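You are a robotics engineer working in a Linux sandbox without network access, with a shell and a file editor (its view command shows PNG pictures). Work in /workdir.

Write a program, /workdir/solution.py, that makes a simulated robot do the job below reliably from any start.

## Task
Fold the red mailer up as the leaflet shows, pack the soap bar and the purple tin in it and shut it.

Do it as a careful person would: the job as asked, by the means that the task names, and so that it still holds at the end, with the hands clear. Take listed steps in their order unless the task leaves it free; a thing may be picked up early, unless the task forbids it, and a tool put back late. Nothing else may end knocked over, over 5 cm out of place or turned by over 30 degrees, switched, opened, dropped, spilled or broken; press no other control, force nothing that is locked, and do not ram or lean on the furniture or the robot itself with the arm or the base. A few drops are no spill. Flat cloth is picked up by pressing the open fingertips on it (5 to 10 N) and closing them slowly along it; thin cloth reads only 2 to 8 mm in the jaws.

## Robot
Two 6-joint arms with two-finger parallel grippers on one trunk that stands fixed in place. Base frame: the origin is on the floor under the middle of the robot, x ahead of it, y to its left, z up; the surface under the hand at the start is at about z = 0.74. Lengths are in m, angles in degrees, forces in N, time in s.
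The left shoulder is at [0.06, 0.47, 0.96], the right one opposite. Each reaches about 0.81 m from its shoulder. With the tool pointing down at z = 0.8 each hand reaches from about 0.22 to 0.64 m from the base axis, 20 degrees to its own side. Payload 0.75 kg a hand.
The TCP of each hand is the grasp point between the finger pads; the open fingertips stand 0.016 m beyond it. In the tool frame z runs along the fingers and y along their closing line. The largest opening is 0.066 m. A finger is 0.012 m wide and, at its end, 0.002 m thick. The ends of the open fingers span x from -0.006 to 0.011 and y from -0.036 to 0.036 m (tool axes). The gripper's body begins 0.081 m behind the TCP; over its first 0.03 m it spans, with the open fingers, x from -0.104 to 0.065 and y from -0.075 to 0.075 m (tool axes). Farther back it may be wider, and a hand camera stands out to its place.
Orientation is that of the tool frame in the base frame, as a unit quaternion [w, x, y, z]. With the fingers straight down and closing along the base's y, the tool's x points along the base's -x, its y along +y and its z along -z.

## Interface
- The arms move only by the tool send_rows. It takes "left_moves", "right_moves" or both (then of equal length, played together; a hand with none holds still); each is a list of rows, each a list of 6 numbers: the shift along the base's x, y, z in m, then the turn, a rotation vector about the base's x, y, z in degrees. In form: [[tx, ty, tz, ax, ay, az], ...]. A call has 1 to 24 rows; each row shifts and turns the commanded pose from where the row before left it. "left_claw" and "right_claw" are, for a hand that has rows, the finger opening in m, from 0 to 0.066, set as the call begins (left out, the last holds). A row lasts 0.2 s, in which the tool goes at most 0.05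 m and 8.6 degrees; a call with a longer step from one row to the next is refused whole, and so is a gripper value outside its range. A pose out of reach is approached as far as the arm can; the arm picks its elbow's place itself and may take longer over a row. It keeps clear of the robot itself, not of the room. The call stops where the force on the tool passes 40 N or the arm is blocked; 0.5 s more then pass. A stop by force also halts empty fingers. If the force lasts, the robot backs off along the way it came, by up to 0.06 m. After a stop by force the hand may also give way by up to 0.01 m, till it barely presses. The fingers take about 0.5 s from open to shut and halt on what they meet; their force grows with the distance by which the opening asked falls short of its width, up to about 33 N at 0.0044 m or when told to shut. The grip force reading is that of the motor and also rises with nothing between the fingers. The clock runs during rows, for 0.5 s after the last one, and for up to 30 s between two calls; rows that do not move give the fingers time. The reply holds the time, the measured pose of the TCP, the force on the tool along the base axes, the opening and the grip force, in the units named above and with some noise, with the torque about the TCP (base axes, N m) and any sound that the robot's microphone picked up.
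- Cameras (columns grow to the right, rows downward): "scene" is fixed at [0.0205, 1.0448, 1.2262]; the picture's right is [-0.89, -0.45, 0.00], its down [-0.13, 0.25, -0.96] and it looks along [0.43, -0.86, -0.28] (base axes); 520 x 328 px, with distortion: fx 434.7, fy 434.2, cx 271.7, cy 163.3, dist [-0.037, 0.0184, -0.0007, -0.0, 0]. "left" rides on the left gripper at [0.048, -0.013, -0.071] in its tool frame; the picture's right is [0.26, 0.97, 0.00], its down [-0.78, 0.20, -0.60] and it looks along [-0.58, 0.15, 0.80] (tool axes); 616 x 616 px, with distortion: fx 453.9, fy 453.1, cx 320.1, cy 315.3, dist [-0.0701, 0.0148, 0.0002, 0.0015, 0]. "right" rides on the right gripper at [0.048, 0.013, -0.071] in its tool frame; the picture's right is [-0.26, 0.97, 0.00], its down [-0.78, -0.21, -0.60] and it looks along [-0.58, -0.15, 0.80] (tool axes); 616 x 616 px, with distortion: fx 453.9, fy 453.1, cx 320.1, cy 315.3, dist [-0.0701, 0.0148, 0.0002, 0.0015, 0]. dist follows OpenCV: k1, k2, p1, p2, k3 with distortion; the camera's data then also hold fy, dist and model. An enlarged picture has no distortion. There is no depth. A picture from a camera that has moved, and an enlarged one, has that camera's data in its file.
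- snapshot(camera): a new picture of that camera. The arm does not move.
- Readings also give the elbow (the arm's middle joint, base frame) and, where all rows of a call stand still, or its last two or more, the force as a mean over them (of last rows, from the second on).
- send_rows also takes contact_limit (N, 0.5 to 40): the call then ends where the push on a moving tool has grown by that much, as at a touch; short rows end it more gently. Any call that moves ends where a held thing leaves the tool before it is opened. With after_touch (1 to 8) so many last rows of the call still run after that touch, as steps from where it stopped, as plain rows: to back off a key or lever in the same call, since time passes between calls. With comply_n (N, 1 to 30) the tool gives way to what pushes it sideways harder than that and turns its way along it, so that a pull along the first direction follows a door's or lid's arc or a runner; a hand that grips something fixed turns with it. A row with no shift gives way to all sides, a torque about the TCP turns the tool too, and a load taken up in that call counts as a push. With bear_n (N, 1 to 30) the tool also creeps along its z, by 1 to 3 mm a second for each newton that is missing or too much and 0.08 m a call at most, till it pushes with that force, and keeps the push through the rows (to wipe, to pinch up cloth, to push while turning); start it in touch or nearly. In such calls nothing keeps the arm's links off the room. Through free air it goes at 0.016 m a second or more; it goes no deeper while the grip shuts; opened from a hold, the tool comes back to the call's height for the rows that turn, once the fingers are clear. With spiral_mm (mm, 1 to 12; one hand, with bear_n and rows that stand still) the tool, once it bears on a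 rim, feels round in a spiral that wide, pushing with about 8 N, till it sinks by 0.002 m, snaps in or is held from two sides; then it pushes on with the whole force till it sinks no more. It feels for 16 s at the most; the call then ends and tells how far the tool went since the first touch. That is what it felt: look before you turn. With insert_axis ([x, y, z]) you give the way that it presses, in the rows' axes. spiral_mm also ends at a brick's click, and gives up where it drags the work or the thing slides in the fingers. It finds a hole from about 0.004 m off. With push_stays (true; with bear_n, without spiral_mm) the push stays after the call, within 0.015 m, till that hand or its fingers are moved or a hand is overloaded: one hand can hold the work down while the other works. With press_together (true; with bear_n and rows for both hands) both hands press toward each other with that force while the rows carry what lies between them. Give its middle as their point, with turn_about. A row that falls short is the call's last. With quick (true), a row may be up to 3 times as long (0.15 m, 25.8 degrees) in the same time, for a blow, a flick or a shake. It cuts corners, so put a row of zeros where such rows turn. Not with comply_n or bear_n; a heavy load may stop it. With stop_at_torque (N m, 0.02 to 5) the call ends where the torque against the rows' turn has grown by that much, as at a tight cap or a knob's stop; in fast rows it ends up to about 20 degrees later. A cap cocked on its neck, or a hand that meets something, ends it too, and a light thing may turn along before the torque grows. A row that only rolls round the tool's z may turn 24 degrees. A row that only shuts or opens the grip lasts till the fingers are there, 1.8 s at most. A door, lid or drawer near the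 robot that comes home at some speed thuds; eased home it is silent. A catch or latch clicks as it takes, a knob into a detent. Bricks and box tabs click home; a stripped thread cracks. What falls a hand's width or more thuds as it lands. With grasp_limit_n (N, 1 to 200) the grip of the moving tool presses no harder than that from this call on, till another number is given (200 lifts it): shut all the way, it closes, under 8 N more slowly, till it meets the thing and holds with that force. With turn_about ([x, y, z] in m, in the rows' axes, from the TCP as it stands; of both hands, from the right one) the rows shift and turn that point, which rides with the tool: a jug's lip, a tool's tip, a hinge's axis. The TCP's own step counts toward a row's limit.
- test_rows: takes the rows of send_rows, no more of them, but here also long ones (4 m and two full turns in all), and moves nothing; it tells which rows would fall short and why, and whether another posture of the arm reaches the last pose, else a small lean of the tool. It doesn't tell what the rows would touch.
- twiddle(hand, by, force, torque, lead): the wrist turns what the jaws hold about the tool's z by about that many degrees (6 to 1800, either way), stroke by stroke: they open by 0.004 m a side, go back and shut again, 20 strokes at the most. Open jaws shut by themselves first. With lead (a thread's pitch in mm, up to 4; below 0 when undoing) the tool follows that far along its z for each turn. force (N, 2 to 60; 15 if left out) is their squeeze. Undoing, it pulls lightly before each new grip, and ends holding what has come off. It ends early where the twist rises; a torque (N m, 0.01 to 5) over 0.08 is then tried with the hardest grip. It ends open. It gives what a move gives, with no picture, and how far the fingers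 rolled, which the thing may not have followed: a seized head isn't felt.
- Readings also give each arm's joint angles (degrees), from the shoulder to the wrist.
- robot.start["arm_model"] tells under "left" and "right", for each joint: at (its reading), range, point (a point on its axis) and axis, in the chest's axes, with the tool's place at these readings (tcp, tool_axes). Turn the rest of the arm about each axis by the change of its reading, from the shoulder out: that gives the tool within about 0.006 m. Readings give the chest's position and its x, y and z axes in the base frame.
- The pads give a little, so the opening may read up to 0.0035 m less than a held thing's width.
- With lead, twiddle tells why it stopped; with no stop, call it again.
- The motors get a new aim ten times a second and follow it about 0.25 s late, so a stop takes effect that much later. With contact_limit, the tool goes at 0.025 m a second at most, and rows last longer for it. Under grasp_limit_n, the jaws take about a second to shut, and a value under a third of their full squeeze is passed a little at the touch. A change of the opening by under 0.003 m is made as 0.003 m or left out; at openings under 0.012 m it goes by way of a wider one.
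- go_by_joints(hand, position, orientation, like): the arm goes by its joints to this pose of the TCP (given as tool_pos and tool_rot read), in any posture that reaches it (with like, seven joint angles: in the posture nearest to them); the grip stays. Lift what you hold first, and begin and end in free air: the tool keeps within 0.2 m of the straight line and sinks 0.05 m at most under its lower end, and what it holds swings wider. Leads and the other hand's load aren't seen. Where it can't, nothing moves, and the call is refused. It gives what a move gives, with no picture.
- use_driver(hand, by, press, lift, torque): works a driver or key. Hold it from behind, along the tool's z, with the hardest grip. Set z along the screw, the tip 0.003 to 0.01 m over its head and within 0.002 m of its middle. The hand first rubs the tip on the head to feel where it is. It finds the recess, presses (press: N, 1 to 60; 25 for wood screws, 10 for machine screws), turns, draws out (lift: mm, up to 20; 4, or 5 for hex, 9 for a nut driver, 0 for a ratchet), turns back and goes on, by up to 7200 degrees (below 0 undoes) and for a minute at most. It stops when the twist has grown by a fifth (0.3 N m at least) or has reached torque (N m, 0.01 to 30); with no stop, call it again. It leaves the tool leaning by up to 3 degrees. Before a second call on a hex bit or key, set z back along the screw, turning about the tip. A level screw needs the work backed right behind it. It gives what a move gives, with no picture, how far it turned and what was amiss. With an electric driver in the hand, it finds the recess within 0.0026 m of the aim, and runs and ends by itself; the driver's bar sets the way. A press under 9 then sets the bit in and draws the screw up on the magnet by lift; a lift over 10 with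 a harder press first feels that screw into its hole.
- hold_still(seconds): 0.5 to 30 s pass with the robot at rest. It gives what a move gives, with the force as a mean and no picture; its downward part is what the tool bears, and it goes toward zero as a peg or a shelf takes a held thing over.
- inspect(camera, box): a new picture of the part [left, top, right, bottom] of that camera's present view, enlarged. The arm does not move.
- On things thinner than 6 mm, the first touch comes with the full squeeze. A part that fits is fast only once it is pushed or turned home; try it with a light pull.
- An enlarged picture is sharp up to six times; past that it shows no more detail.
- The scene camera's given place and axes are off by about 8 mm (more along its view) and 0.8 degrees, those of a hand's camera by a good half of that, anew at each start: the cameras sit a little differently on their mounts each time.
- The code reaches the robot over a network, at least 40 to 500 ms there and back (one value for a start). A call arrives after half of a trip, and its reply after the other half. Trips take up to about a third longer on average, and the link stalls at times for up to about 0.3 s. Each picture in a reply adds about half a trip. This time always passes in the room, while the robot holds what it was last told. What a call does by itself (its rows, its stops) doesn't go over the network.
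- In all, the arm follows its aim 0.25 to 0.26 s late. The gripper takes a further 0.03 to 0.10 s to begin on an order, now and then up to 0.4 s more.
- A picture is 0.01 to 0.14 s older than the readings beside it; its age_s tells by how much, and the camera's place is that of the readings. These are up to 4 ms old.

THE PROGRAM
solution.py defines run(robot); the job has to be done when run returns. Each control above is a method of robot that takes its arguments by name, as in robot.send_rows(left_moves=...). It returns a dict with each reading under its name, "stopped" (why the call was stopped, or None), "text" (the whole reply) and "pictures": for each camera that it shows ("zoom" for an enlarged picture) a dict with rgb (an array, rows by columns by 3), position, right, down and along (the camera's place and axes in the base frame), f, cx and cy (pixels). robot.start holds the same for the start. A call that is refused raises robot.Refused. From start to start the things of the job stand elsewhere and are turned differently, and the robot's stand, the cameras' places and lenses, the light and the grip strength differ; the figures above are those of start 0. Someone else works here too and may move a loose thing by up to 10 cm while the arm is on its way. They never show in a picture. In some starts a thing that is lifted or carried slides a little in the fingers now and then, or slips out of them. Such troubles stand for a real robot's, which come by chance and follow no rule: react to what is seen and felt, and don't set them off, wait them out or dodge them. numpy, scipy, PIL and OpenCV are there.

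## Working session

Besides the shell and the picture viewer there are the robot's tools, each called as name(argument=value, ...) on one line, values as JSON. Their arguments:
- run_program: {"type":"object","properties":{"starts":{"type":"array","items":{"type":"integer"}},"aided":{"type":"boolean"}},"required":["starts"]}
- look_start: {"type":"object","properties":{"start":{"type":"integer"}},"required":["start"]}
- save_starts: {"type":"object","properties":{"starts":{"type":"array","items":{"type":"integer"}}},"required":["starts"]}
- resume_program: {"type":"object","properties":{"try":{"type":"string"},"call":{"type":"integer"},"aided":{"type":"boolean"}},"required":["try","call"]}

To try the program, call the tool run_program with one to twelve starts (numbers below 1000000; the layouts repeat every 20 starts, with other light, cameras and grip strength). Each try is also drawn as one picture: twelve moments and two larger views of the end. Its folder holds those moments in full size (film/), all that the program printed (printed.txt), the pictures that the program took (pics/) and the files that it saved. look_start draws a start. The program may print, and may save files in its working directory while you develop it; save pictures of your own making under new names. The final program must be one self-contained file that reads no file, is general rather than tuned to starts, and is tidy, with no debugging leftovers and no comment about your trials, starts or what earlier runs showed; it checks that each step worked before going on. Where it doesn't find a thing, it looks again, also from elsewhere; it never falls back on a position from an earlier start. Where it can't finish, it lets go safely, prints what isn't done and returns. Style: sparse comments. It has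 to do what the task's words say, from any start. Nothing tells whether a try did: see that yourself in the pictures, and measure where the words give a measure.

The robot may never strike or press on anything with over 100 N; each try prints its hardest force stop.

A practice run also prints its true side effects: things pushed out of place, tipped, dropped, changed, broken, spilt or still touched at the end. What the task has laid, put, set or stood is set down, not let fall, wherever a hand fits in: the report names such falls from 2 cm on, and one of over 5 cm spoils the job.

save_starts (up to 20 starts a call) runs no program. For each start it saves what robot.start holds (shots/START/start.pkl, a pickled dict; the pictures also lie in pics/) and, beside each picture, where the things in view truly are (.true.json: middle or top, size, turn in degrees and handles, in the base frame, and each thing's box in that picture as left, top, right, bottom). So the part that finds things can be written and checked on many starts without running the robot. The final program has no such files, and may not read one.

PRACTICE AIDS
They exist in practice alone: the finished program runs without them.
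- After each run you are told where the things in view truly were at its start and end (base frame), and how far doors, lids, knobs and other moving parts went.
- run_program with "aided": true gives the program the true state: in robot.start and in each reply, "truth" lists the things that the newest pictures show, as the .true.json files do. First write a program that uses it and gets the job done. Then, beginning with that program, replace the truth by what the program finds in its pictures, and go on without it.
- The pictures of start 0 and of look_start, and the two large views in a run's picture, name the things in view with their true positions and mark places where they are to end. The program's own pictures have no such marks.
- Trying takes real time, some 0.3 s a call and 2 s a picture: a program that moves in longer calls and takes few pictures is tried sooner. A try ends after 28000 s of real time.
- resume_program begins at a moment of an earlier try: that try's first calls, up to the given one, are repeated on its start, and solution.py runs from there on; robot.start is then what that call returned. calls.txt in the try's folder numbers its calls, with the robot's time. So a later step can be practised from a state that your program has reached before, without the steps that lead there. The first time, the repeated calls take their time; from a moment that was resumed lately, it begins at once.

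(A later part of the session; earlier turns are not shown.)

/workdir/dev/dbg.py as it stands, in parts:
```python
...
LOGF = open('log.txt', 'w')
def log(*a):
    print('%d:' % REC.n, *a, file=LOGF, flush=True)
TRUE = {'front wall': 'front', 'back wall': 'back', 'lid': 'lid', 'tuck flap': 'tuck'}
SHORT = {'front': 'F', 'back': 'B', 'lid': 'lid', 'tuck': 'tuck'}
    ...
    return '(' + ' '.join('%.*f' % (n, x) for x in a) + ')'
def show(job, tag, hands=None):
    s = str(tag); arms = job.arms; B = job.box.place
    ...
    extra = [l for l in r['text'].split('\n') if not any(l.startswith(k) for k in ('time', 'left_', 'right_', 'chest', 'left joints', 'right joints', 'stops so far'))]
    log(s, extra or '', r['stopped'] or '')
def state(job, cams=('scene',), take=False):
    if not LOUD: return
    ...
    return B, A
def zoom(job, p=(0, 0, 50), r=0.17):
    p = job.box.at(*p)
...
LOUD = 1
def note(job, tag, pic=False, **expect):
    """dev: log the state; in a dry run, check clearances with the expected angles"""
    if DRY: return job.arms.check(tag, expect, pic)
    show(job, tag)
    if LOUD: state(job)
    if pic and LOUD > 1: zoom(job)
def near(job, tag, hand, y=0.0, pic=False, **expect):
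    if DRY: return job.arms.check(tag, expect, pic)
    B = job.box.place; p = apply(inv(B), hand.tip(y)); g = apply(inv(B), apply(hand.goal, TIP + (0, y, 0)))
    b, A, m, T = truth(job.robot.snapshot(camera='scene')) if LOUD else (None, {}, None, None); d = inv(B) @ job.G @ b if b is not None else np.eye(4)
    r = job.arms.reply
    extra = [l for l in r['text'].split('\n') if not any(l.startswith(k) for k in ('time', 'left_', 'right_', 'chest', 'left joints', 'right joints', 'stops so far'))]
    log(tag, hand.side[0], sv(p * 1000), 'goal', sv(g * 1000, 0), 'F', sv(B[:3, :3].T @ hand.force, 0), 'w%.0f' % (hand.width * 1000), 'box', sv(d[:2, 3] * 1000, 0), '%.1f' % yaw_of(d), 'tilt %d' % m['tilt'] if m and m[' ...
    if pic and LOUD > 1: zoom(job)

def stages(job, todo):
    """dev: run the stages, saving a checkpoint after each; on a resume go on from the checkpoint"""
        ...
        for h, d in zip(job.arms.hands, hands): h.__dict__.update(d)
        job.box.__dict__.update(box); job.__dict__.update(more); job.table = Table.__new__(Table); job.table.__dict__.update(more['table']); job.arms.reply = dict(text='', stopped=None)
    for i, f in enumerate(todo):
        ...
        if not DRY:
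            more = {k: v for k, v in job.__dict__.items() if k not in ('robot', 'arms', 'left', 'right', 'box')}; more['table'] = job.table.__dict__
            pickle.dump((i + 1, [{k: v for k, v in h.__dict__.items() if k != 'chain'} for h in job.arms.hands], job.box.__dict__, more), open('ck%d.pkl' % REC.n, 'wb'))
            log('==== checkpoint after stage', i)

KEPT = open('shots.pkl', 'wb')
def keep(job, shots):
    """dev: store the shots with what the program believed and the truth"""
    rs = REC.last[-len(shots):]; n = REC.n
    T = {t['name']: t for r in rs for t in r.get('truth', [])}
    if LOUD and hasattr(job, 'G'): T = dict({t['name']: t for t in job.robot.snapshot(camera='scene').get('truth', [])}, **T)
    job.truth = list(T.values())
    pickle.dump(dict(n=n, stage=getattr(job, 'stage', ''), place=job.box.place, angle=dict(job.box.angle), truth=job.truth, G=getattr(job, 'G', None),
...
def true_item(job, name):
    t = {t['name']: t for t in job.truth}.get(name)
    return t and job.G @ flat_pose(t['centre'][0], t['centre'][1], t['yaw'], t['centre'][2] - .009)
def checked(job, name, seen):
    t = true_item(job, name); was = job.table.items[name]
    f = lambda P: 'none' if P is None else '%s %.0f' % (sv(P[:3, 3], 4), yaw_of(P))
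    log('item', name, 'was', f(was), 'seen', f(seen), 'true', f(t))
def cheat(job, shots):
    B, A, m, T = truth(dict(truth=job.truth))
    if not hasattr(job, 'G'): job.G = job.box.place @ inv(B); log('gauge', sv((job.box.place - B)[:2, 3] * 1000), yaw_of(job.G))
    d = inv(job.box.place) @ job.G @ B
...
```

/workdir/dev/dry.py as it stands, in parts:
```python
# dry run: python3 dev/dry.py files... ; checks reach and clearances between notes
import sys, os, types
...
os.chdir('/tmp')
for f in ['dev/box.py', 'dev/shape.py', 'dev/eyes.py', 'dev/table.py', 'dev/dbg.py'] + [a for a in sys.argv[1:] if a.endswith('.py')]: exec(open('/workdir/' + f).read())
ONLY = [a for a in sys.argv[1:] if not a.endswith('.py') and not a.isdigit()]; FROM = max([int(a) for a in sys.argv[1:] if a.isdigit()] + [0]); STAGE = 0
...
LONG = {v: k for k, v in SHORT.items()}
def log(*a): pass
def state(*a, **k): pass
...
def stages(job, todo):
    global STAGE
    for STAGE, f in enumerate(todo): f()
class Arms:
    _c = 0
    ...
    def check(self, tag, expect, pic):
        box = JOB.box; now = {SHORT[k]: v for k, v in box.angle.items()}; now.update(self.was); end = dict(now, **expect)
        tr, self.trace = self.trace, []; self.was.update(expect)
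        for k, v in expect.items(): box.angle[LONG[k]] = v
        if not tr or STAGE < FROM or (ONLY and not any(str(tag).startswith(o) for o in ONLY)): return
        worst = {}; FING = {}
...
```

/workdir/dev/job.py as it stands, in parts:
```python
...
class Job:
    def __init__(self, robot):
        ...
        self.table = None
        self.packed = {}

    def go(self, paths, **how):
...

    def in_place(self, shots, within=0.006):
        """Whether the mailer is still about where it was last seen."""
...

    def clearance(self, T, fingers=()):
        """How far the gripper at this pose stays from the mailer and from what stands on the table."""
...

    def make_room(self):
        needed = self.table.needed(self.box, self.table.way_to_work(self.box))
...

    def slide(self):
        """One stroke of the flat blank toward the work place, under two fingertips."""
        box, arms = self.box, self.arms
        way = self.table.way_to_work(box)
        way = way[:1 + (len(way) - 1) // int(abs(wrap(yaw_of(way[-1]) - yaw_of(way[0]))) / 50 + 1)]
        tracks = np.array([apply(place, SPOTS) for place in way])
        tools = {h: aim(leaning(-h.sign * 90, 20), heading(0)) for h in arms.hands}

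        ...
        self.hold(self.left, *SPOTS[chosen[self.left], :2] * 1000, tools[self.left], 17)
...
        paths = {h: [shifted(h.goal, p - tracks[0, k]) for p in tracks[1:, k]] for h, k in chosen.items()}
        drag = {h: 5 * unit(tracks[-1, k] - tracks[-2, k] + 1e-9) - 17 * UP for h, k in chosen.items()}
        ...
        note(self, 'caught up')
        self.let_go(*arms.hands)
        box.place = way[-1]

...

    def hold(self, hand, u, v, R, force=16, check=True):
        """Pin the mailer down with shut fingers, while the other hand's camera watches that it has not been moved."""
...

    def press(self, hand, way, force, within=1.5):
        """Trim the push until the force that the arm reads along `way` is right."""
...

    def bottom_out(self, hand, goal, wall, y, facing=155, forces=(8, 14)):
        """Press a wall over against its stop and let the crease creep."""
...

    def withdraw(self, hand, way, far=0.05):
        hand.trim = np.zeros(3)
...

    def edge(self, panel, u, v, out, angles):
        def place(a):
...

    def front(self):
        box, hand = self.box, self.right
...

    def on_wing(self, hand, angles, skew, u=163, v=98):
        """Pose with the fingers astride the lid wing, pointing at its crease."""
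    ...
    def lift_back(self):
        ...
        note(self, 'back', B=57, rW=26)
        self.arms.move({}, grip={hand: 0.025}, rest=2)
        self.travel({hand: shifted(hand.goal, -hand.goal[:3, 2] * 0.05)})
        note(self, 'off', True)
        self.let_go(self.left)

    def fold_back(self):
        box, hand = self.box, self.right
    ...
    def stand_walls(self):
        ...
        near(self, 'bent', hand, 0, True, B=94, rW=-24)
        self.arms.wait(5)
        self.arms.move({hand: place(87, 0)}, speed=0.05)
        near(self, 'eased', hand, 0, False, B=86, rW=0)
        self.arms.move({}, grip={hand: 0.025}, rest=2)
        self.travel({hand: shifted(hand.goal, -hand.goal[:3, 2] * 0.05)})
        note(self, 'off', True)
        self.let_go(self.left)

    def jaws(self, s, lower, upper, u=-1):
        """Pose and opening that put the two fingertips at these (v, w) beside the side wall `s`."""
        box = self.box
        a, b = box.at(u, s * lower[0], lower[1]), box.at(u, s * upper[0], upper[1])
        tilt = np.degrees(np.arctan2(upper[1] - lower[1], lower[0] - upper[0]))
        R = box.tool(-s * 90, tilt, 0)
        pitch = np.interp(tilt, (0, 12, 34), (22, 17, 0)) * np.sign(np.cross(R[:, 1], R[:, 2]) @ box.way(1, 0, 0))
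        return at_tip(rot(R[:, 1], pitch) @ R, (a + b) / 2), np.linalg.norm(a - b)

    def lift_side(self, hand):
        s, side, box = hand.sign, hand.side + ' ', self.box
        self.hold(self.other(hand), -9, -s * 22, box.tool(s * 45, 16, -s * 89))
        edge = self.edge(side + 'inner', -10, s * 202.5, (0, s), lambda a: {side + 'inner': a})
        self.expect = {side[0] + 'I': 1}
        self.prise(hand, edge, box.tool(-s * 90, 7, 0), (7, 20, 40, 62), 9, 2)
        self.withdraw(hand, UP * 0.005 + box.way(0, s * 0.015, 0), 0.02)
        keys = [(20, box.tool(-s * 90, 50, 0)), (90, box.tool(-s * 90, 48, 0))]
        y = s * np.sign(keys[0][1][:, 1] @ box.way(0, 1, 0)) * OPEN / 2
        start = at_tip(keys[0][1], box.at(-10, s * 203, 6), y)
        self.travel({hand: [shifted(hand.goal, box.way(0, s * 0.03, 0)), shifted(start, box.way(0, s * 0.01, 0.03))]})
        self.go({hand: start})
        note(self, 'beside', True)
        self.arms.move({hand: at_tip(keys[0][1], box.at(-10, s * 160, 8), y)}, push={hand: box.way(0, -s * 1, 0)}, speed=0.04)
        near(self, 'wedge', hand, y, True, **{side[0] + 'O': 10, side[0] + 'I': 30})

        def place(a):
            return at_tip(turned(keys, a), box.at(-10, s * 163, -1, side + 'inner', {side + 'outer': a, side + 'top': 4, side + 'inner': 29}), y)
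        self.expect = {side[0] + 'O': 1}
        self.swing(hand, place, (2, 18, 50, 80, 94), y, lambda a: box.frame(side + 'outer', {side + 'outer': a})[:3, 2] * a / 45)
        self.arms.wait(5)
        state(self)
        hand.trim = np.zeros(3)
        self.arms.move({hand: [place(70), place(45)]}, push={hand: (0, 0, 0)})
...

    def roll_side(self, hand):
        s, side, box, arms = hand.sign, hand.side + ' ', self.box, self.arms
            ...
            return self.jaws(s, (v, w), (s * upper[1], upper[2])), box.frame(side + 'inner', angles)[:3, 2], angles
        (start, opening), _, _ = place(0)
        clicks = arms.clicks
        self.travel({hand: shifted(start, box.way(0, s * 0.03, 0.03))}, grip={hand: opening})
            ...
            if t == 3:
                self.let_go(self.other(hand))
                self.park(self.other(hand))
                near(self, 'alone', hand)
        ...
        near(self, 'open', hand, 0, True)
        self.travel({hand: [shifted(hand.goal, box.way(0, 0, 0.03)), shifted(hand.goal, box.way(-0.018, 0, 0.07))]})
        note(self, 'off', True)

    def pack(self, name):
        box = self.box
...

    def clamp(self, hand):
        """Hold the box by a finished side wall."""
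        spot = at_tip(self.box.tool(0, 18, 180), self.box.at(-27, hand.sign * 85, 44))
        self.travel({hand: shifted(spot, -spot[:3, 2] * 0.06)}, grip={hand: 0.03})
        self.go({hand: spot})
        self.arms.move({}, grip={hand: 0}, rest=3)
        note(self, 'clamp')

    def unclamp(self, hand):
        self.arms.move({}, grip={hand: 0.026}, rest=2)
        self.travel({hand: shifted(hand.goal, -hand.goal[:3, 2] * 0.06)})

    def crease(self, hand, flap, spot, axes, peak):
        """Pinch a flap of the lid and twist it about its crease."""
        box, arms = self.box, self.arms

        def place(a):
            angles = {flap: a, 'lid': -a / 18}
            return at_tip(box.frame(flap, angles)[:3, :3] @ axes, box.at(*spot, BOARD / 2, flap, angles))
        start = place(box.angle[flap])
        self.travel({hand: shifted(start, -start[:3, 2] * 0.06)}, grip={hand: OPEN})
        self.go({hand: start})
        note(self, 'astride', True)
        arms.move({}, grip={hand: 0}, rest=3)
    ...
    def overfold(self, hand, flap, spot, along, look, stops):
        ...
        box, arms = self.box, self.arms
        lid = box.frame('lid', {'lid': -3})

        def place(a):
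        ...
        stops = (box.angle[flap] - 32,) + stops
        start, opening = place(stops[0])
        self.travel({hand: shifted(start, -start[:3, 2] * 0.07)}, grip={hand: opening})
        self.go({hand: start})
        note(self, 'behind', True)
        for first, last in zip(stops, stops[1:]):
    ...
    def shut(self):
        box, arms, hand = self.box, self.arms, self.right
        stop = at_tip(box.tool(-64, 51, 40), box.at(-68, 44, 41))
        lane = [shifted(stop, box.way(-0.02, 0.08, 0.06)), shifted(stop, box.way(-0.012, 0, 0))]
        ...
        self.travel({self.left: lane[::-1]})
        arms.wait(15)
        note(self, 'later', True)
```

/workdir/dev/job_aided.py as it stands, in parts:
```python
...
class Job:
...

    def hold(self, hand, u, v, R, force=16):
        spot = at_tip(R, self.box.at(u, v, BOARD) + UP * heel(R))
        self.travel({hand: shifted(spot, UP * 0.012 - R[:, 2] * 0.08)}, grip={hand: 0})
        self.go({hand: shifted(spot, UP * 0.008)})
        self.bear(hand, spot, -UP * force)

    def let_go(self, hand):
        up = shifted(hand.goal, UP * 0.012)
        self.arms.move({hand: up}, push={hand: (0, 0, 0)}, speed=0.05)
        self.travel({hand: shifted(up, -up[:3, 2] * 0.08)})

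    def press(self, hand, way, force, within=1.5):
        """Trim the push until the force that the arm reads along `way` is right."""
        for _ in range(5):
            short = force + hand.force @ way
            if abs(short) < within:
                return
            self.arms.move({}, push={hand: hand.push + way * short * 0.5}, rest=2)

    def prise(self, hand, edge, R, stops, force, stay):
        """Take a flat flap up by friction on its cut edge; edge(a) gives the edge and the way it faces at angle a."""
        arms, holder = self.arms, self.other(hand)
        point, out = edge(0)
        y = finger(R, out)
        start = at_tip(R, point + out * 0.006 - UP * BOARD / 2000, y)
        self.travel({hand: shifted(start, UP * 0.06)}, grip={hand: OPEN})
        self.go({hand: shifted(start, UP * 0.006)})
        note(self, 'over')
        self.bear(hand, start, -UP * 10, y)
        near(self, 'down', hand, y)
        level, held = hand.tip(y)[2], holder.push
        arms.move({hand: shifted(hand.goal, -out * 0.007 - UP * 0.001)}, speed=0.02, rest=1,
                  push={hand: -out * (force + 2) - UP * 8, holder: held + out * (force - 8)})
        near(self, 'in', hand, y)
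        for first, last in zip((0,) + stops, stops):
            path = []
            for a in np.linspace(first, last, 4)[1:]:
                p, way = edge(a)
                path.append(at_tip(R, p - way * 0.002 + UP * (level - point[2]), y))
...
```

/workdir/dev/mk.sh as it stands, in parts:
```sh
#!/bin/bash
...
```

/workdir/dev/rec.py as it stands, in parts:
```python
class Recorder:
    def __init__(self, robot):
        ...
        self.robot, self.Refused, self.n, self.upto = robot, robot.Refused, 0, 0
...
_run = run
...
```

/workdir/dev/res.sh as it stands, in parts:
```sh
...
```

```bash
cd /workdir && python3 - <<'EOF'
exec(open('dev/ed.py').read())
# ---- debug hooks: truth comes free with each reply
sub('dev/rec.py', "self.last = self.last[-3:] + [r]", "self.see(r)")
sub('dev/rec.py', "self.start, self.saved, self.last = robot.start, None, []", "self.start, self.saved, self.things, self.fresh = robot.start, None, {}, []")
sub('dev/rec.py', "    def __getattr__(self, name):", "    def see(self, r):\n        self.fresh = r.get('truth', []); self.things.update({t['name']: t for t in self.fresh})\n    def __getattr__(self, name):")
between('dev/dbg.py', "def state(job", "def zoom(job", '''def true_now(job):
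    """true place (in the program's frame) and angles; stale ones are marked"""
    if not REC.fresh: return None, ''
    B, A, m, T = truth(dict(truth=REC.fresh)); old = truth(dict(truth=list(REC.things.values())))[1]
    hide = getattr(job, 'said', {}); job.said = dict(hide, **old)
    s = ' '.join('%s=%.0f' % (v, A[k]) for k, v in SHORT.items() if k in A and abs(A[k] - hide.get(k, 0)) > .9)
    job.said.update({k: hide.get(k, 0) for k in A if abs(A[k] - hide.get(k, 0)) <= .9})
    if B is not None and hasattr(job, 'G'):
        d = inv(job.box.place) @ job.G @ B
        s = 'box %s %.1f ' % (sv(d[:2, 3] * 1000, 0), yaw_of(d)) + ('tilt %d ' % m['tilt'] if m['tilt'] > 1 else '') + s
    return B, s
def state(job, *a, **k):
    log('   ', true_now(job)[1])
''')
between('dev/dbg.py', "def note(job", "def stages(job", '''def note(job, tag, pic=False, **expect):
    """dev: log the state; in a dry run, check clearances with the expected angles"""
    if DRY: return job.arms.check(tag, expect, pic)
    show(job, tag, None, true_now(job)[1])
    if pic and LOUD > 1: zoom(job)
def near(job, tag, hand, y=0.0, pic=False, **expect):
    if DRY: return job.arms.check(tag, expect, pic)
    B = job.box.place; p = apply(inv(B), hand.tip(y)); g = apply(inv(B), apply(hand.goal, TIP + (0, y, 0)))
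    r = job.arms.reply
    extra = [l for l in r['text'].split('\\n') if not any(l.startswith(k) for k in ('time', 'left_', 'right_', 'chest', 'left joints', 'right joints', 'stops so far'))]
    log(tag, hand.side[0], sv(p * 1000), 'e' + sv((p - g) * 1000, 0), 'F' + sv(B[:3, :3].T @ hand.force, 0), 'w%.0f' % (hand.width * 1000), true_now(job)[1], extra or '', r['stopped'] or '')
    if pic and LOUD > 1: zoom(job)

''')
sub('dev/dbg.py', "def show(job, tag, hands=None):", "def show(job, tag, hands=None, more=''):")
sub('dev/dbg.py', "    log(s, extra or '', r['stopped'] or '')", "    log(s, more, extra or '', r['stopped'] or '')")
between('dev/dbg.py', "def keep(job", None, '''def keep(job, shots):
    """dev: store the shots with what the program believed and the truth"""
    n = REC.n
    pickle.dump(dict(n=n, stage=getattr(job, 'stage', ''), place=job.box.place, angle=dict(job.box.angle), truth=list(REC.things.values()), G=getattr(job, 'G', None), loose=getattr(job, 'loose', {}),
        shots=[dict(side=s.hand.side, call=n - len(shots) + 1 + i, T=s.T, open=np.packbits(s.open > 0), tint=getattr(s.hand, 'tint', None)) for i, s in enumerate(shots)]), KEPT); KEPT.flush()
def checked(job, name, seen):
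    t = REC.things.get(name); t = t and job.G @ flat_pose(t['centre'][0], t['centre'][1], t['yaw'], t['centre'][2] - .009); was = job.table.items[name]
    f = lambda P: 'none' if P is None else '%s %.0f' % (sv(P[:3, 3], 3), yaw_of(P) % 180)
    log('item', name, 'was', f(was), 'seen', f(seen), 'true', f(t))
def judge(job, share, tag='LOOK'):
    s, A = '', {}
    if REC.fresh:
        B = truth(dict(truth=REC.fresh))[0]; A = truth(dict(truth=list(REC.things.values())))[1]
        if not hasattr(job, 'G'): job.G = job.box.place @ inv(B); log('gauge', sv((job.box.place - B)[:2, 3] * 1000), yaw_of(job.G))
        if B is not None: d = inv(job.box.place) @ job.G @ B; s = 'err %s %.1f' % (sv(d[:2, 3] * 1000, 0), yaw_of(d))
    a = job.box.angle; loose = getattr(job, 'loose', {}) if tag == 'LOOK' else {}
    log(tag, '%.2f' % share, sv(job.box.place[:2, 3], 3), '%.1f' % yaw_of(job.box.place), s, ' '.join('%s=%.0f' % (v, a[k]) + ('/%.0f' % A[k] if k in A and abs(A[k] - a[k]) > 1.5 else '') for k, v in SHORT.items() if k in loose or tag == 'LOOK' and k in A and abs(A[k] - a[k]) > 4))
''')
sub('dev/dbg.py', "job.arms.reply = dict(text='', stopped=None)", "job.arms.reply = dict(text='', stopped=None); REC.things.update(more['things']); job.holder = job.holder and getattr(job, job.holder)")
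sub('dev/dbg.py', "more['table'] = job.table.__dict__", "more['table'] = job.table.__dict__; more['things'] = REC.things; more['holder'] = job.holder and job.holder.side")
sub('dev/dbg.py', "log('==== checkpoint after stage', i)", "log('==== ck', i, getattr(job, 'stage', ''), 't=%d' % job.arms.reply.get('time', 0))")

J = 'dev/job.py'
sub(J, "        self.packed = {}\n", "        self.holder, self.held_at, self.loose = None, None, {}\n        self.peak = {'front': 143.5, 'back': 147.5}\n        self.packed = {}\n")
between(J, "    def in_place(self", "    def clearance(self", '''    def in_place(self, shots):
        """Whether the mailer is still about where it was last seen; if so, its place is brought up to date."""
        box, was = self.box, self.box.place
        share = refine(box, shots, (16, 10, 6, 4), place=0.004)[1]
        judge(self, share, 'glance')
        if share > 0.35 and np.linalg.norm(gap(was, box.place) / (1, 1, 1, 1, 1, 10)) < 0.009:
            return True
        box.place = was
        return False

    def look(self):
        """See where the mailer lies and how its creases stand, with the hands that are free."""
        hands = [h for h in self.arms.hands if h is not self.holder]
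        self.park(*hands)
        share = track(self.box, self.shots(*hands), self.loose)
        judge(self, share)

''')
between(J, "    def hold(self", "    def press(self", '''    def hold(self, hand, u, v, R, force=16):
        """Pin the mailer down with shut fingers, while the other hand's camera watches that it has not been moved."""
        if self.holder is hand and self.held_at == (u, v):
            return
        self.let_go()
        self.park(self.other(hand))
        self.travel({hand: shifted(drawn_back(self.spot(u, v, R), 0.08), UP * 0.012)}, grip={hand: 0})
        self.confirm(self.other(hand))
        self.pin(hand, self.spot(u, v, R), force)
        self.holder, self.held_at = hand, (u, v)
        self.confirm(self.other(hand))

    def spot(self, u, v, R):
        return at_tip(R, self.box.at(u, v, BOARD) + UP * heel(R))

    def pin(self, hand, spot, force):
        self.go({hand: shifted(spot, UP * 0.008)})
        self.bear(hand, spot, -UP * force)

    def confirm(self, hand):
        if not self.in_place(self.shots(hand)):
            raise Trouble('the mailer has moved')

    def lift_off(self, *hands):
        for h in hands:
            h.trim = np.zeros(3)
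        self.arms.move({h: shifted(h.goal, UP * 0.012) for h in hands}, push={h: (0, 0, 0) for h in hands}, speed=0.05)
        self.travel({h: drawn_back(h.goal, 0.08) for h in hands})

    def let_go(self):
        hand, self.holder = self.holder, None
        if hand and self.held_at == 'wall':
            self.arms.move({}, grip={hand: 0.026}, rest=2)
            self.travel({hand: drawn_back(hand.goal, 0.06)})
        elif hand:
            self.lift_off(hand)

''')
sub(J, """        self.hold(self.right, *SPOTS[chosen[self.right], :2] * 1000, tools[self.right], 17, check=False)
""", """        spot = self.spot(*SPOTS[chosen[self.right], :2] * 1000, tools[self.right])
        self.travel({self.right: drawn_back(spot, 0.08)}, grip={self.right: 0})
        self.pin(self.right, spot, 17)
""")
sub(J, "        self.let_go(*arms.hands)\n", "        self.holder = None\n        self.lift_off(*arms.hands)\n")
between(J, "    def bottom_out(self", "    def withdraw(self", '''    def bottom_out(self, hand, goal, wall, y, facing):
        """Keep a wall pressed over at `goal`, where its ears already bear on the side flaps, while the crease creeps."""
        way, force = self.box.frame(wall, {wall: facing})[:3, 2], 6.0
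        for _ in range(7):
            self.arms.move({hand: goal}, push={hand: way * force}, speed=0.03, rest=6)
            force = np.clip(force - np.clip(hand.miss(y) @ way * 1200, -3.5, 3.5), 0, 17)
            near(self, 'hard %.0f' % force, hand, y)

''')
between(J, "    def front(self", "    def on_wing(self", '''    def hold_for_front(self):
        self.hold(self.left, 28, 50, self.box.tool(-130, 39, 23), 23)

    def start_front(self):
        self.hold_for_front()
        self.expect = {'F': 1}
        self.prise(self.right, self.edge('front', -108.5, 26, (-1, 0)), self.box.tool(0, 7, 90), (6, 16, 28, 42), 14, 3)
        self.withdraw(self.right, UP * 0.005, 0.03)
        self.box.angle['front'] = 25

    def fold_front(self):
        """Hook a finger under the front wall and fold it well past upright, so that it springs back to stand."""
        box, hand, now = self.box, self.right, self.box.angle['front']
        self.hold_for_front()
        keys = [(10, box.tool(35, 16, 92)), (70, box.tool(60, 12, 70)), (140, box.tool(70, 22, 65))]
        y = finger(keys[0][1], box.way(-1, 0, 0))

        def place(a):
            R, A = turned(keys, a), {'front': a}
            low = box.at(-108.5, -22, 0, 'front', A)
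            low = low + R[:, 2] * min(0.014, low[2] - box.at(0, 0, 4)[2])
            return at_tip(R, low + (box.at(-96, -22, -1, 'front', A) - low) * np.interp(a, (65, 95), (0, 1)), y)

        def push(a):
            axes = box.frame('front', {'front': a})[:3, :3]
            return axes[:, 0] * np.interp(a, (50, 80), (4, 0)) + axes[:, 2] * (1 + a / 45)
        self.press(self.left, -UP, 24)
        if now > 70:
            self.peak['front'] += min((85.5 - now) / 0.6, 7)
        first = max(12, now - 22)
        start = shifted(place(first), box.way(-0.004, 0, 0))
        self.travel({hand: shifted(start, UP * 0.05)}, grip={hand: OPEN})
        self.go({hand: start})
        near(self, 'down', hand, y)
        self.arms.move({hand: place(first)}, push={hand: push(0) * 0.7}, speed=0.03)
        near(self, 'under', hand, y)
        self.expect = {'F': 1}
        self.swing(hand, place, [first] + [a for a in (30, 50, 70, 95, 120, 135) if a > first + 5], y, push)
        self.bottom_out(hand, place(self.peak['front']), 'front', y, 155)
        self.withdraw(hand, UP * 0.03 + box.way(-0.02, 0, 0))
        note(self, 'off', True, F=85)
        self.let_go()
        box.angle.update({'front': 85, 'left front ear': -8, 'right front ear': -8})

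    def start_wing(self):
        box = self.box
        self.hold(self.left, 160, 40, box.tool(-70, 36, 4))
        self.expect = {'rW': 1}
        self.prise(self.right, self.edge('right wing', 162, -122, (0, -1)), box.tool(90, 8, 0), (7, 20, 35, 52), 9, 3)
        self.withdraw(self.right, UP * 0.005)
        self.let_go()
        box.angle['right wing'] = 28

''')
between(J, "    def edge(self", "    def hold_for_front", '''    def edge(self, panel, u, v, out):
        def place(a):
            T = self.box.frame(panel, {panel: a})
            return apply(T, np.array([u, v, BOARD / 2]) / 1000), T[:3, :3] @ (out[0], out[1], 0)
        return place

''')
sub(J, """        self.travel({hand: shifted(hand.goal, -hand.goal[:3, 2] * 0.05)})
        note(self, 'off', True)
        self.let_go(self.left)

    def fold_back""", """        self.travel({hand: drawn_back(hand.goal, 0.05)})
        note(self, 'off', True)
        self.let_go()
        box.angle['back'] = 51

    def fold_back""")
between(J, "    def fold_back(self", "    def jaws(self", '''    def hold_left_flap(self, force=16):
        self.hold(self.left, -17, 127, self.box.tool(-85, 38, 120), force)

    def fold_back(self):
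        box, hand, now = self.box, self.right, self.box.angle['back']
        self.hold_left_flap(20)
        keys = [(50, box.tool(111, 67, 98)), (110, box.tool(140, 50, 138))]

        def place(a):
            u, v = np.interp(a, (130, 142), (126, 108)), np.interp(a, (50, 95), (-68, -62))
            return at_tip(turned(keys, a), box.at(u, v, -4, 'lid', {'back': a}))
        if now > 70:
            self.peak['back'] += min((86.5 - now) / 0.6, 7)
        self.enter(hand, place(now - 8), 0, 0.08)
        note(self, 'beside', True)
        self.expect = {'B': 1}
        self.swing(hand, place, [now - 8] + [a for a in (75, 100, 118, 130, 136, 142) if a > now], 0, lambda a: box.frame('back', {'back': a})[:3, 2] * a / 45)
        self.bottom_out(hand, place(self.peak['back']), 'back', 0, 170)
        self.ease_back(hand, [place(a) for a in (130, 115, 100, 85, 72)])
        note(self, 'back', B=85)
        self.withdraw(hand, box.way(0, -0.01, 0), 0.07)
        note(self, 'off', True)
        self.let_go()
        box.angle.update({'back': 86, 'left back ear': -8, 'right back ear': -8})

    def fold_ear(self, hand, wall):
        box, s, end = self.box, hand.sign, 1 if wall == 'back' else -1
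        ear = '%s %s ear' % (hand.side, wall)
        now = min(box.angle[ear], 60)
        self.hold(self.other(hand), 0, -s * 118, box.tool(s * 90, 30, 0))
        tools = ((-105, 47, -100), (-79, 59, -57)) if end > 0 else ((-92, 43, -20), (-99, 51, 20))
        keys = [(a, box.tool(s * toward, tilt, s * look)) for a, (toward, tilt, look) in zip((0, 148), tools)]

        def place(a):
            # Bearing low and rising keeps the wall from leaning in, which would jam the ear on the floor.
            height = np.interp(a, (now - 10, max(60, now + 20), 120), (8, 19, 23))
            return at_tip(turned(keys, a), box.at(end * (54 + height), s * 123, -4, ear, {ear: a, wall: np.interp(a, (0, 70), (78, 68))}))
        away = -box.frame(ear, {ear: now})[:3, 2]
        self.enter(hand, shifted(place(now - 10), away * (0.016, 0.016, 0) + UP * 0.002), 0, 0.07)
        note(self, 'beside')
        self.expect = {SHORT[ear]: 1}
        stops = [now - 10] + [a for a in (20, 45, 70, 95, 120, 140, 152) if a > now + 5]
        self.arms.move({hand: place(now - 10)}, speed=0.05)
        self.swing(hand, place, stops, 0, lambda a: box.frame(ear, {ear: a})[:3, 2] * a / 90)
        self.arms.wait(8)
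        state(self)
        self.ease_back(hand, [place(a) for a in (135, 120, 105, 90, 75)])
        self.withdraw(hand, box.way(0, s * 0.01, 0), 0.09)
        note(self, 'off', True, **{SHORT[ear]: 88})
        box.angle.update({ear: 90, wall: 72})

    def stand_front(self):
        """Folding the ears lets the walls sag; push the front one up again."""
        box, hand = self.box, self.right
        self.hold_left_flap()

        def place(a):
            return at_tip(box.tool(62, 18, 72), box.at(-101, -30, -3, 'front', {'front': a}))
        self.enter(hand, place(box.angle['front'] - 14), 0, 0.08)
        note(self, 'beside')
        self.expect = {'F': 1}
        self.swing(hand, place, (box.angle['front'] - 14, 85, 95), 0, lambda a: box.frame('front', {'front': a})[:3, 2] * a / 30)
        self.arms.wait(2)
        self.ease_back(hand, [place(84), place(70)])
        note(self, 'back', F=85)
        self.withdraw(hand, box.way(0, -0.01, 0), 0.08)
        box.angle['front'] = 85

    def stand_back(self):
        """Stand the back wall up again by the right wing, and bend that straight."""
        box, hand = self.box, self.right
        self.hold_left_flap()

        def place(a, wing):
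            return self.on_wing(hand, {'back': a, 'right wing': wing}, 18, 168)
        self.enter(hand, place(box.angle['back'], box.angle['right wing'] - 6), OPEN, 0.06)
        note(self, 'astride', True)
        self.arms.move({}, grip={hand: 0}, rest=3)
        self.arms.move({hand: [place(88, 10), place(92, -10), place(94, -24)]}, speed=0.05)
        near(self, 'bent', hand, 0, True, B=94, rW=-24)
        self.arms.wait(5)
        self.arms.move({hand: place(87, 0)}, speed=0.05)
        near(self, 'eased', hand, 0, False, B=86, rW=0)
        self.release(hand, 0.05)
        note(self, 'off', True)
        self.let_go()
        box.angle.update({'back': 86, 'right wing': 0})

''')
sub(J, "    def withdraw(self", '''    def enter(self, hand, start, opening, far):
        self.travel({hand: drawn_back(start, far)}, grip={hand: opening})
        self.go({hand: start})

    def ease_back(self, hand, path):
        hand.trim = np.zeros(3)
        self.arms.move({hand: path}, push={hand: (0, 0, 0)})

    def release(self, hand, far):
        self.arms.move({}, grip={hand: 0.025}, rest=2)
        self.travel({hand: drawn_back(hand.goal, far)})

    def withdraw(self''')
between(J, "    def lift_side(self", "    def roll_side(self", '''    def hold_floor(self, hand):
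        self.hold(hand, -9, hand.sign * 22, self.box.tool(-hand.sign * 45, 16, hand.sign * 89))

    def start_side(self, hand):
        s, inner = hand.sign, hand.side + ' inner'
        self.hold_floor(self.other(hand))
        self.expect = {SHORT[inner]: 1}
        self.prise(hand, self.edge(inner, -10, s * 202.5, (0, s)), self.box.tool(-s * 90, 7, 0), (7, 20, 40, 62), 9, 2)
        self.withdraw(hand, UP * 0.005 + self.box.way(0, s * 0.015, 0), 0.03)
        self.box.angle[inner] = 30

    def lift_side(self, hand):
        """Slip a finger under the raised end of the side flap and stand the outer wall up."""
        s, side, box = hand.sign, hand.side + ' ', self.box
        self.hold_floor(self.other(hand))
        keys = [(20, box.tool(-s * 90, 50, 0)), (90, box.tool(-s * 90, 48, 0))]
        y = finger(keys[0][1], -UP)
        start = at_tip(keys[0][1], box.at(-10, s * 203, 6), y)
        self.travel({hand: shifted(start, box.way(0, s * 0.01, 0.04))}, grip={hand: OPEN})
        self.go({hand: start})
        note(self, 'beside', True)
        self.arms.move({hand: at_tip(keys[0][1], box.at(-10, s * 160, 8), y)}, push={hand: box.way(0, -s * 1, 0)}, speed=0.04)
        near(self, 'wedge', hand, y, True, **{side[0] + 'O': 10, side[0] + 'I': 30})

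        def place(a):
            return at_tip(turned(keys, a), box.at(-10, s * 163, -1, side + 'inner', {side + 'outer': a, side + 'top': 4, side + 'inner': 29}), y)
        self.expect = {side[0] + 'O': 1}
        self.swing(hand, place, (2, 18, 50, 80, 94), y, lambda a: box.frame(side + 'outer', {side + 'outer': a})[:3, 2] * a / 45)
        self.arms.wait(5)
        state(self)
        self.ease_back(hand, [place(70), place(45)])
        note(self, 'back', **{side[0] + 'O': 50})
        self.withdraw(hand, box.way(0, s * 0.01, 0), 0.09)
        note(self, 'off', True)
        box.angle[side + 'outer'] = 50

''')
sub(J, "        (start, opening), _, _ = place(0)\n", "        self.hold_floor(self.other(hand))\n        (start, opening), _, _ = place(0)\n")
sub(J, "                self.let_go(self.other(hand))\n", "                self.let_go()\n")
sub(J, """box.way(-0.018, 0, 0.07))]})
        note(self, 'off', True)
""", """box.way(-0.018, 0, 0.07))]})
        note(self, 'off', True)
        box.angle.update({side + 'outer': 90, side + 'top': 81, side + 'inner': 98})
""")
between(J, "    def clamp(self", "    def crease(self", '''    def clamp(self, hand):
        """Hold the box by a finished side wall."""
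        if self.holder is hand:
            return
        self.let_go()
        self.park(self.other(hand))

        def spot():
            return at_tip(self.box.tool(0, 18, 180), self.box.at(-27, hand.sign * 85, 44))
        self.travel({hand: drawn_back(spot(), 0.06)}, grip={hand: 0.03})
        self.confirm(self.other(hand))
        self.go({hand: spot()})
        self.arms.move({}, grip={hand: 0}, rest=3)
        self.holder, self.held_at = hand, 'wall'
        note(self, 'clamp')
        self.confirm(self.other(hand))

''')
sub(J, """        box, arms = self.box, self.arms

        def place(a):
            angles = {flap: a, 'lid': -a / 18}""", """        box, arms = self.box, self.arms
        self.clamp(self.other(hand))

        def place(a):
            angles = {flap: a, 'lid': -a / 18}""")
sub(J, """        start = place(box.angle[flap])
        self.travel({hand: shifted(start, -start[:3, 2] * 0.06)}, grip={hand: OPEN})
        self.go({hand: start})
""", """        self.enter(hand, place(box.angle[flap]), OPEN, 0.06)
""")
sub(J, """        arms.move({}, grip={hand: 0.025}, rest=2)
        self.travel({hand: shifted(hand.goal, -hand.goal[:3, 2] * 0.06)})
        note(self, 'off', True)
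""", """        self.release(hand, 0.06)
        note(self, 'off', True)
        box.angle[flap] = 0.58 * peak
""")
sub(J, "        lid = box.frame('lid', {'lid': -3})\n", "        self.clamp(self.other(hand))\n        lid = box.frame('lid', {'lid': -3})\n")
sub(J, """        start, opening = place(stops[0])
        self.travel({hand: shifted(start, -start[:3, 2] * 0.07)}, grip={hand: opening})
        self.go({hand: start})
""", """        self.enter(hand, *place(stops[0]), 0.07)
""")
sub(J, """        self.travel({hand: shifted(hand.goal, -hand.goal[:3, 2] * 0.06)})
        note(self, 'off', True)

    def fold_tuck""", """        self.travel({hand: drawn_back(hand.goal, 0.06)})
        note(self, 'off', True)
        box.angle[flap] = 0.615 * stops[-1]

    def fold_tuck""")
sub(J, "        stop = at_tip(box.tool(-64, 51, 40)", "        self.let_go()\n        self.look()\n        stop = at_tip(box.tool(-64, 51, 40)")
between(J, "        arms.wait(15)\n", None, '''        arms.wait(5)
        note(self, 'later', True)
        box.angle.update({'lid': 91, 'tuck': 88})

    def misplaced(self, far, turn):
        off = gap(self.box.place, self.table.work)
        return np.linalg.norm(off[:3]) > far or abs(np.degrees(off[5])) > turn

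    def plan(self):
        """The steps: what each does, how, the creases it may move and their ranges, and how to tell that it is done."""
        a, L, R = self.box.angle, self.left, self.right

        def ears(wall):
            return {'%s %s ear' % (side, wall): (-36, 4) for side in SIDES}

        def beyond(crease, angle):
            return lambda: a[crease] > angle
        yield 'place the blank', (self.arrange,), {}, lambda: not self.misplaced(0.006, 2.5) and not self.in_the_way()
        yield 'raise the front wall', (self.start_front,), {'front': (0, 60)}, beyond('front', 15)
        yield 'fold the front wall', (self.fold_front,), {'front': (10, 100), **ears('front')}, beyond('front', 82.5)
        yield 'raise the right wing', (self.start_wing,), {'right wing': (0, 50)}, beyond('right wing', 18)
        yield 'raise the back wall', (self.lift_back,), {'back': (0, 70), 'right wing': (0, 50)}, beyond('back', 38)
        yield 'fold the back wall', (self.fold_back,), {'back': (30, 100), **ears('back')}, beyond('back', 83.5)
        for hand in (R, L):
            for wall in ('back', 'front'):
                ear = '%s %s ear' % (hand.side, wall)
                yield 'fold the ' + ear, (self.fold_ear, hand, wall), {wall: (56, 100), ear: (-60, 110)}, beyond(ear, 80)
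        yield 'stand the front wall', (self.stand_front,), {'front': (60, 96)}, beyond('front', 81)
        yield 'stand the back wall', (self.stand_back,), {'back': (60, 96), 'right wing': (-20, 36)}, lambda: a['back'] > 81 and a['right wing'] < 12
        for hand in (L, R):
            outer, top, inner = (hand.side + name for name in (' outer', ' top', ' inner'))
            yield 'raise the %s flap' % hand.side, (self.start_side, hand), {inner: (0, 50)}, beyond(inner, 18)
            yield 'stand the %s wall' % hand.side, (self.lift_side, hand), {outer: (0, 70), inner: (0, 50)}, beyond(outer, 38)
            yield 'lock the %s wall' % hand.side, (self.roll_side, hand), {outer: (42, 94), top: (1, 89), inner: (18, 102)}, lambda: a[outer] > 85 and a[top] + a[inner] > 165
        for name in ITEMS:
            yield 'pack the ' + name, (self.pack, name), {}, lambda: name in self.packed
        yield 'crease the tuck flap', (self.crease_tuck, R), {'tuck': (0, 80)}, beyond('tuck', 45)
        for hand in (R, L):
            wing = hand.side + ' wing'
            yield 'crease the ' + wing, (self.crease_wing, hand), {wing: (-10, 70)}, beyond(wing, 38)
            yield 'fold the ' + wing, (self.fold_wing, hand), {wing: (40, 110)}, beyond(wing, 88)
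        yield 'fold the tuck flap', (self.fold_tuck, L), {'tuck': (40, 100)}, beyond('tuck', 69)
        yield 'shut the lid', (self.shut,), {'lid': (0, 96), 'tuck': (50, 100)}, beyond('lid', 86)

    def in_the_way(self):
        needed = self.table.needed(self.box, self.table.way_to_work(self.box))
        return [(name, needed) for name, place in self.table.items.items() if (needed & item_patch(place, -0.004)).any()]

    def arrange(self):
        for name, needed in self.in_the_way():
            self.set_aside(name, needed)
        if self.misplaced(0.006, 2.5):
            self.slide()

    def do(self, what, action, loose, done):
        self.stage = what
        for attempt in range(8 if action[0] == self.arrange else 3):
            if done():
                return
            self.loose = loose
            log('STEP', what, attempt or '')
            action[0](*action[1:])
            self.look()
        if not done():
            raise Trouble('could not ' + what)
''')
between(J, "    def make_room(self", "    def slide(self", "")
open('dev/x1.py', 'w').write('''
def run(robot):
    global JOB, LOUD
    LOUD = 1
    JOB = job = Job(robot); L, R = job.arms.hands
    def begin():
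        if DRY:
            job.box.place = flat_pose(*WHERE, .74); job.table = pickle.load(open('/tmp/table%s.pkl' % os.environ.get('TB', '0'), 'rb'))[1]; job.table.work = job.box.place
            job.shots = lambda *a: []; job.in_place = lambda *a: True; job.holds = lambda h: True
            job.table.items = {'soap bar': flat_pose(.62, .2, 0, .74), 'purple tin': flat_pose(.64, -.25, 30, .74)}
            globals()['find_item'] = lambda shots, name, within: job.table.items[name]
            for k in ('checked', 'judge', 'track'): globals()[k] = lambda *a: None
            job.park(); job.arms.trace = []
        else: job.survey()
    def todo():
        yield begin
        for step in job.plan(): yield lambda: job.do(*step)
    stages(job, todo())
    note(job, "end", True)
WHERE = eval(os.environ.get('WHERE', '(.365, 0, -7)'))
''')
sub('dev/dry.py', "def log(*a): pass", "def log(*a):\n    if a[0] == 'STEP' and STAGE >= FROM and STAGE <= UPTO: print('--', STAGE, *a[1:])\nUPTO = int(os.environ.get('UPTO', 99))")
sub('dev/dry.py', "    for STAGE, f in enumerate(todo): f()", "    for STAGE, f in enumerate(todo):\n        if STAGE <= UPTO: f()")
sub('dev/dry.py', "now.update(self.was); end = dict(now, **expect)", "now.update({k: v for k, v in self.was.items() if k in expect}); end = dict(now, **expect)")
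sub('dev/dry.py', "        for k, v in expect.items(): box.angle[LONG[k]] = v\n", "        for k, v in expect.items(): box.angle[LONG[k]] = v\n")
EOF
UPTO=9 python3 dev/dry.py dev/job.py dev/x1.py 7 2>&1 | cut -c1-150 | tail -42
```

```text
-- 7 fold the right back ear 
beside     l body 20 rail-lW@0.8; r table 17 cam-@1.0 | q [25, 45, 96, 70, 48, -119]
at 20      r[rBe+0] l body 20 rail-lW@0.2; r body 27 block-rW@0.8; r table 15 cam-@0.5 | q [27, 40, 108, 82, 45, -125]
at 45      r[rBe+3] l body 20 rail-lW@0.5; r body 29 cam-rI@1.0; r table 22 cam-@0.5 | q [29, 38, 113, 92, 44, -125]
at 70      r[rBe+2] l body 20 rail-lW@0.5; r body 24 cam-rt1@1.0; r table 25 cam-@0.5 | q [32, 36, 116, 102, 42, -124]
at 95      r[rBe-1] l body 20 rail-lW@0.5; r body 22 rail-rW@1.0; r table 26 cam-@1.0 | q [35, 36, 117, 113, 41, -123]
at 120     r[rBe-5 rW+4] l body 20 rail-lW@0.5; r body 9 rail-rW@1.0; r table 24 cam-@1.0 | q [37, 37, 117, 123, 40, -122]
at 140     r[rBe-8 rW-2 B+2] l body 20 rail-lW@0.5; r body -1 rail-rW@1.0; r table 20 cam-@1.0 | q [39, 39, 115, 130, 39, -121]
at 152     r[B-4 lid+4 rBe-9 rW-4] l body 20 rail-lW@1.0; r body -8 rail-rW@1.0; r table 16 rail-@1.0 | q [40, 40, 114, 133, 38, -120]
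off        r[B+5 rBe-0 rW-0] l body 20 rail-lW@0.1; r body 2 rail-rW@0.1; r table 21 cam-@0.1 | q [20, 23, 127, 91, 48, -120]
-- 8 fold the right front ear 
beside     r[rFe+5] r table 18 rail-@1.0; r plat 24 cam-p@0.9 | q [49, 30, 133, 126, 30, -82]
at 20      r[rFe-6] r table 16 rail-@0.5 | q [41, 30, 129, 111, 32, -69]
at 45      r[rFe-3] r table 29 rail-@0.5 | q [40, 30, 126, 105, 33, -58]
at 70      r[rFe+2]  | q [39, 31, 122, 100, 34, -49]
at 95      r[rFe+1] r body 29 block-rW@1.0 | q [40, 32, 119, 99, 35, -42]
at 120     r[rFe-5] r body 18 block-rW@1.0 | q [41, 34, 117, 100, 36, -37]
at 140     r[rFe-8] r body 13 block-rW@1.0; r table 25 rail-@1.0 | q [43, 35, 116, 103, 37, -34]
at 152     r[F-0 rFe-9] r body 13 block-rW@1.0; r table 22 rail-@1.0 | q [44, 36, 116, 105, 37, -34]
off        r[rFe+0] r body 14 block-rW@0.1; r table 27 rail-@0.1 | q [28, 15, 132, 83, 40, -38]
-- 9 fold the left back ear 
beside     l[lBe+4] l body 17 block-lW@1.0; l table 17 cam-@1.0; r body 25 rail-rW@0.7 | q [25, 55, 74, 55, 63, -111]
at 20      l[lBe-7] l body 14 block-lW@0.5; l table 15 cam-@0.5; r body 25 rail-rW@0.2 | q [25, 48, 89, 63, 58, -115]
at 45      l[lBe-4] l body 29 block-lW@0.5; l table 22 cam-@0.5; r body 25 rail-rW@0.5 | q [26, 45, 96, 71, 55, -114]
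at 70      l[lBe-1] l body 24 cam-lt1@1.0; l table 25 cam-@0.5; r body 25 rail-rW@0.5 | q [28, 43, 100, 78, 52, -111]
at 95      l[lBe-0] l body 23 cam-lI@1.0; l table 26 cam-@1.0; r body 25 rail-rW@0.5 | q [30, 42, 103, 87, 49, -109]
at 120     l[lBe-1] l body 19 block-lW@1.0; l table 24 cam-@1.0; r body 25 rail-rW@0.5 | q [33, 42, 104, 95, 46, -107]
at 140     l[lBe-2] l body 10 block-lW@1.0; l table 20 cam-@1.0; r body 25 rail-rW@0.5 | q [34, 43, 104, 102, 44, -105]
at 152     l[lBe-3] l body 6 block-lW@1.0; l table 16 rail-@1.0; r body 25 rail-rW@1.0 | q [35, 44, 103, 104, 43, -103]
off        l body 13 block-lW@0.1; l table 21 cam-@0.1; r body 25 rail-rW@0.1 | q [17, 33, 107, 70, 59, -109]
end        r body 25 rail-rW@0.1 | q [31, -1, 115, 14, 60, -50]
```

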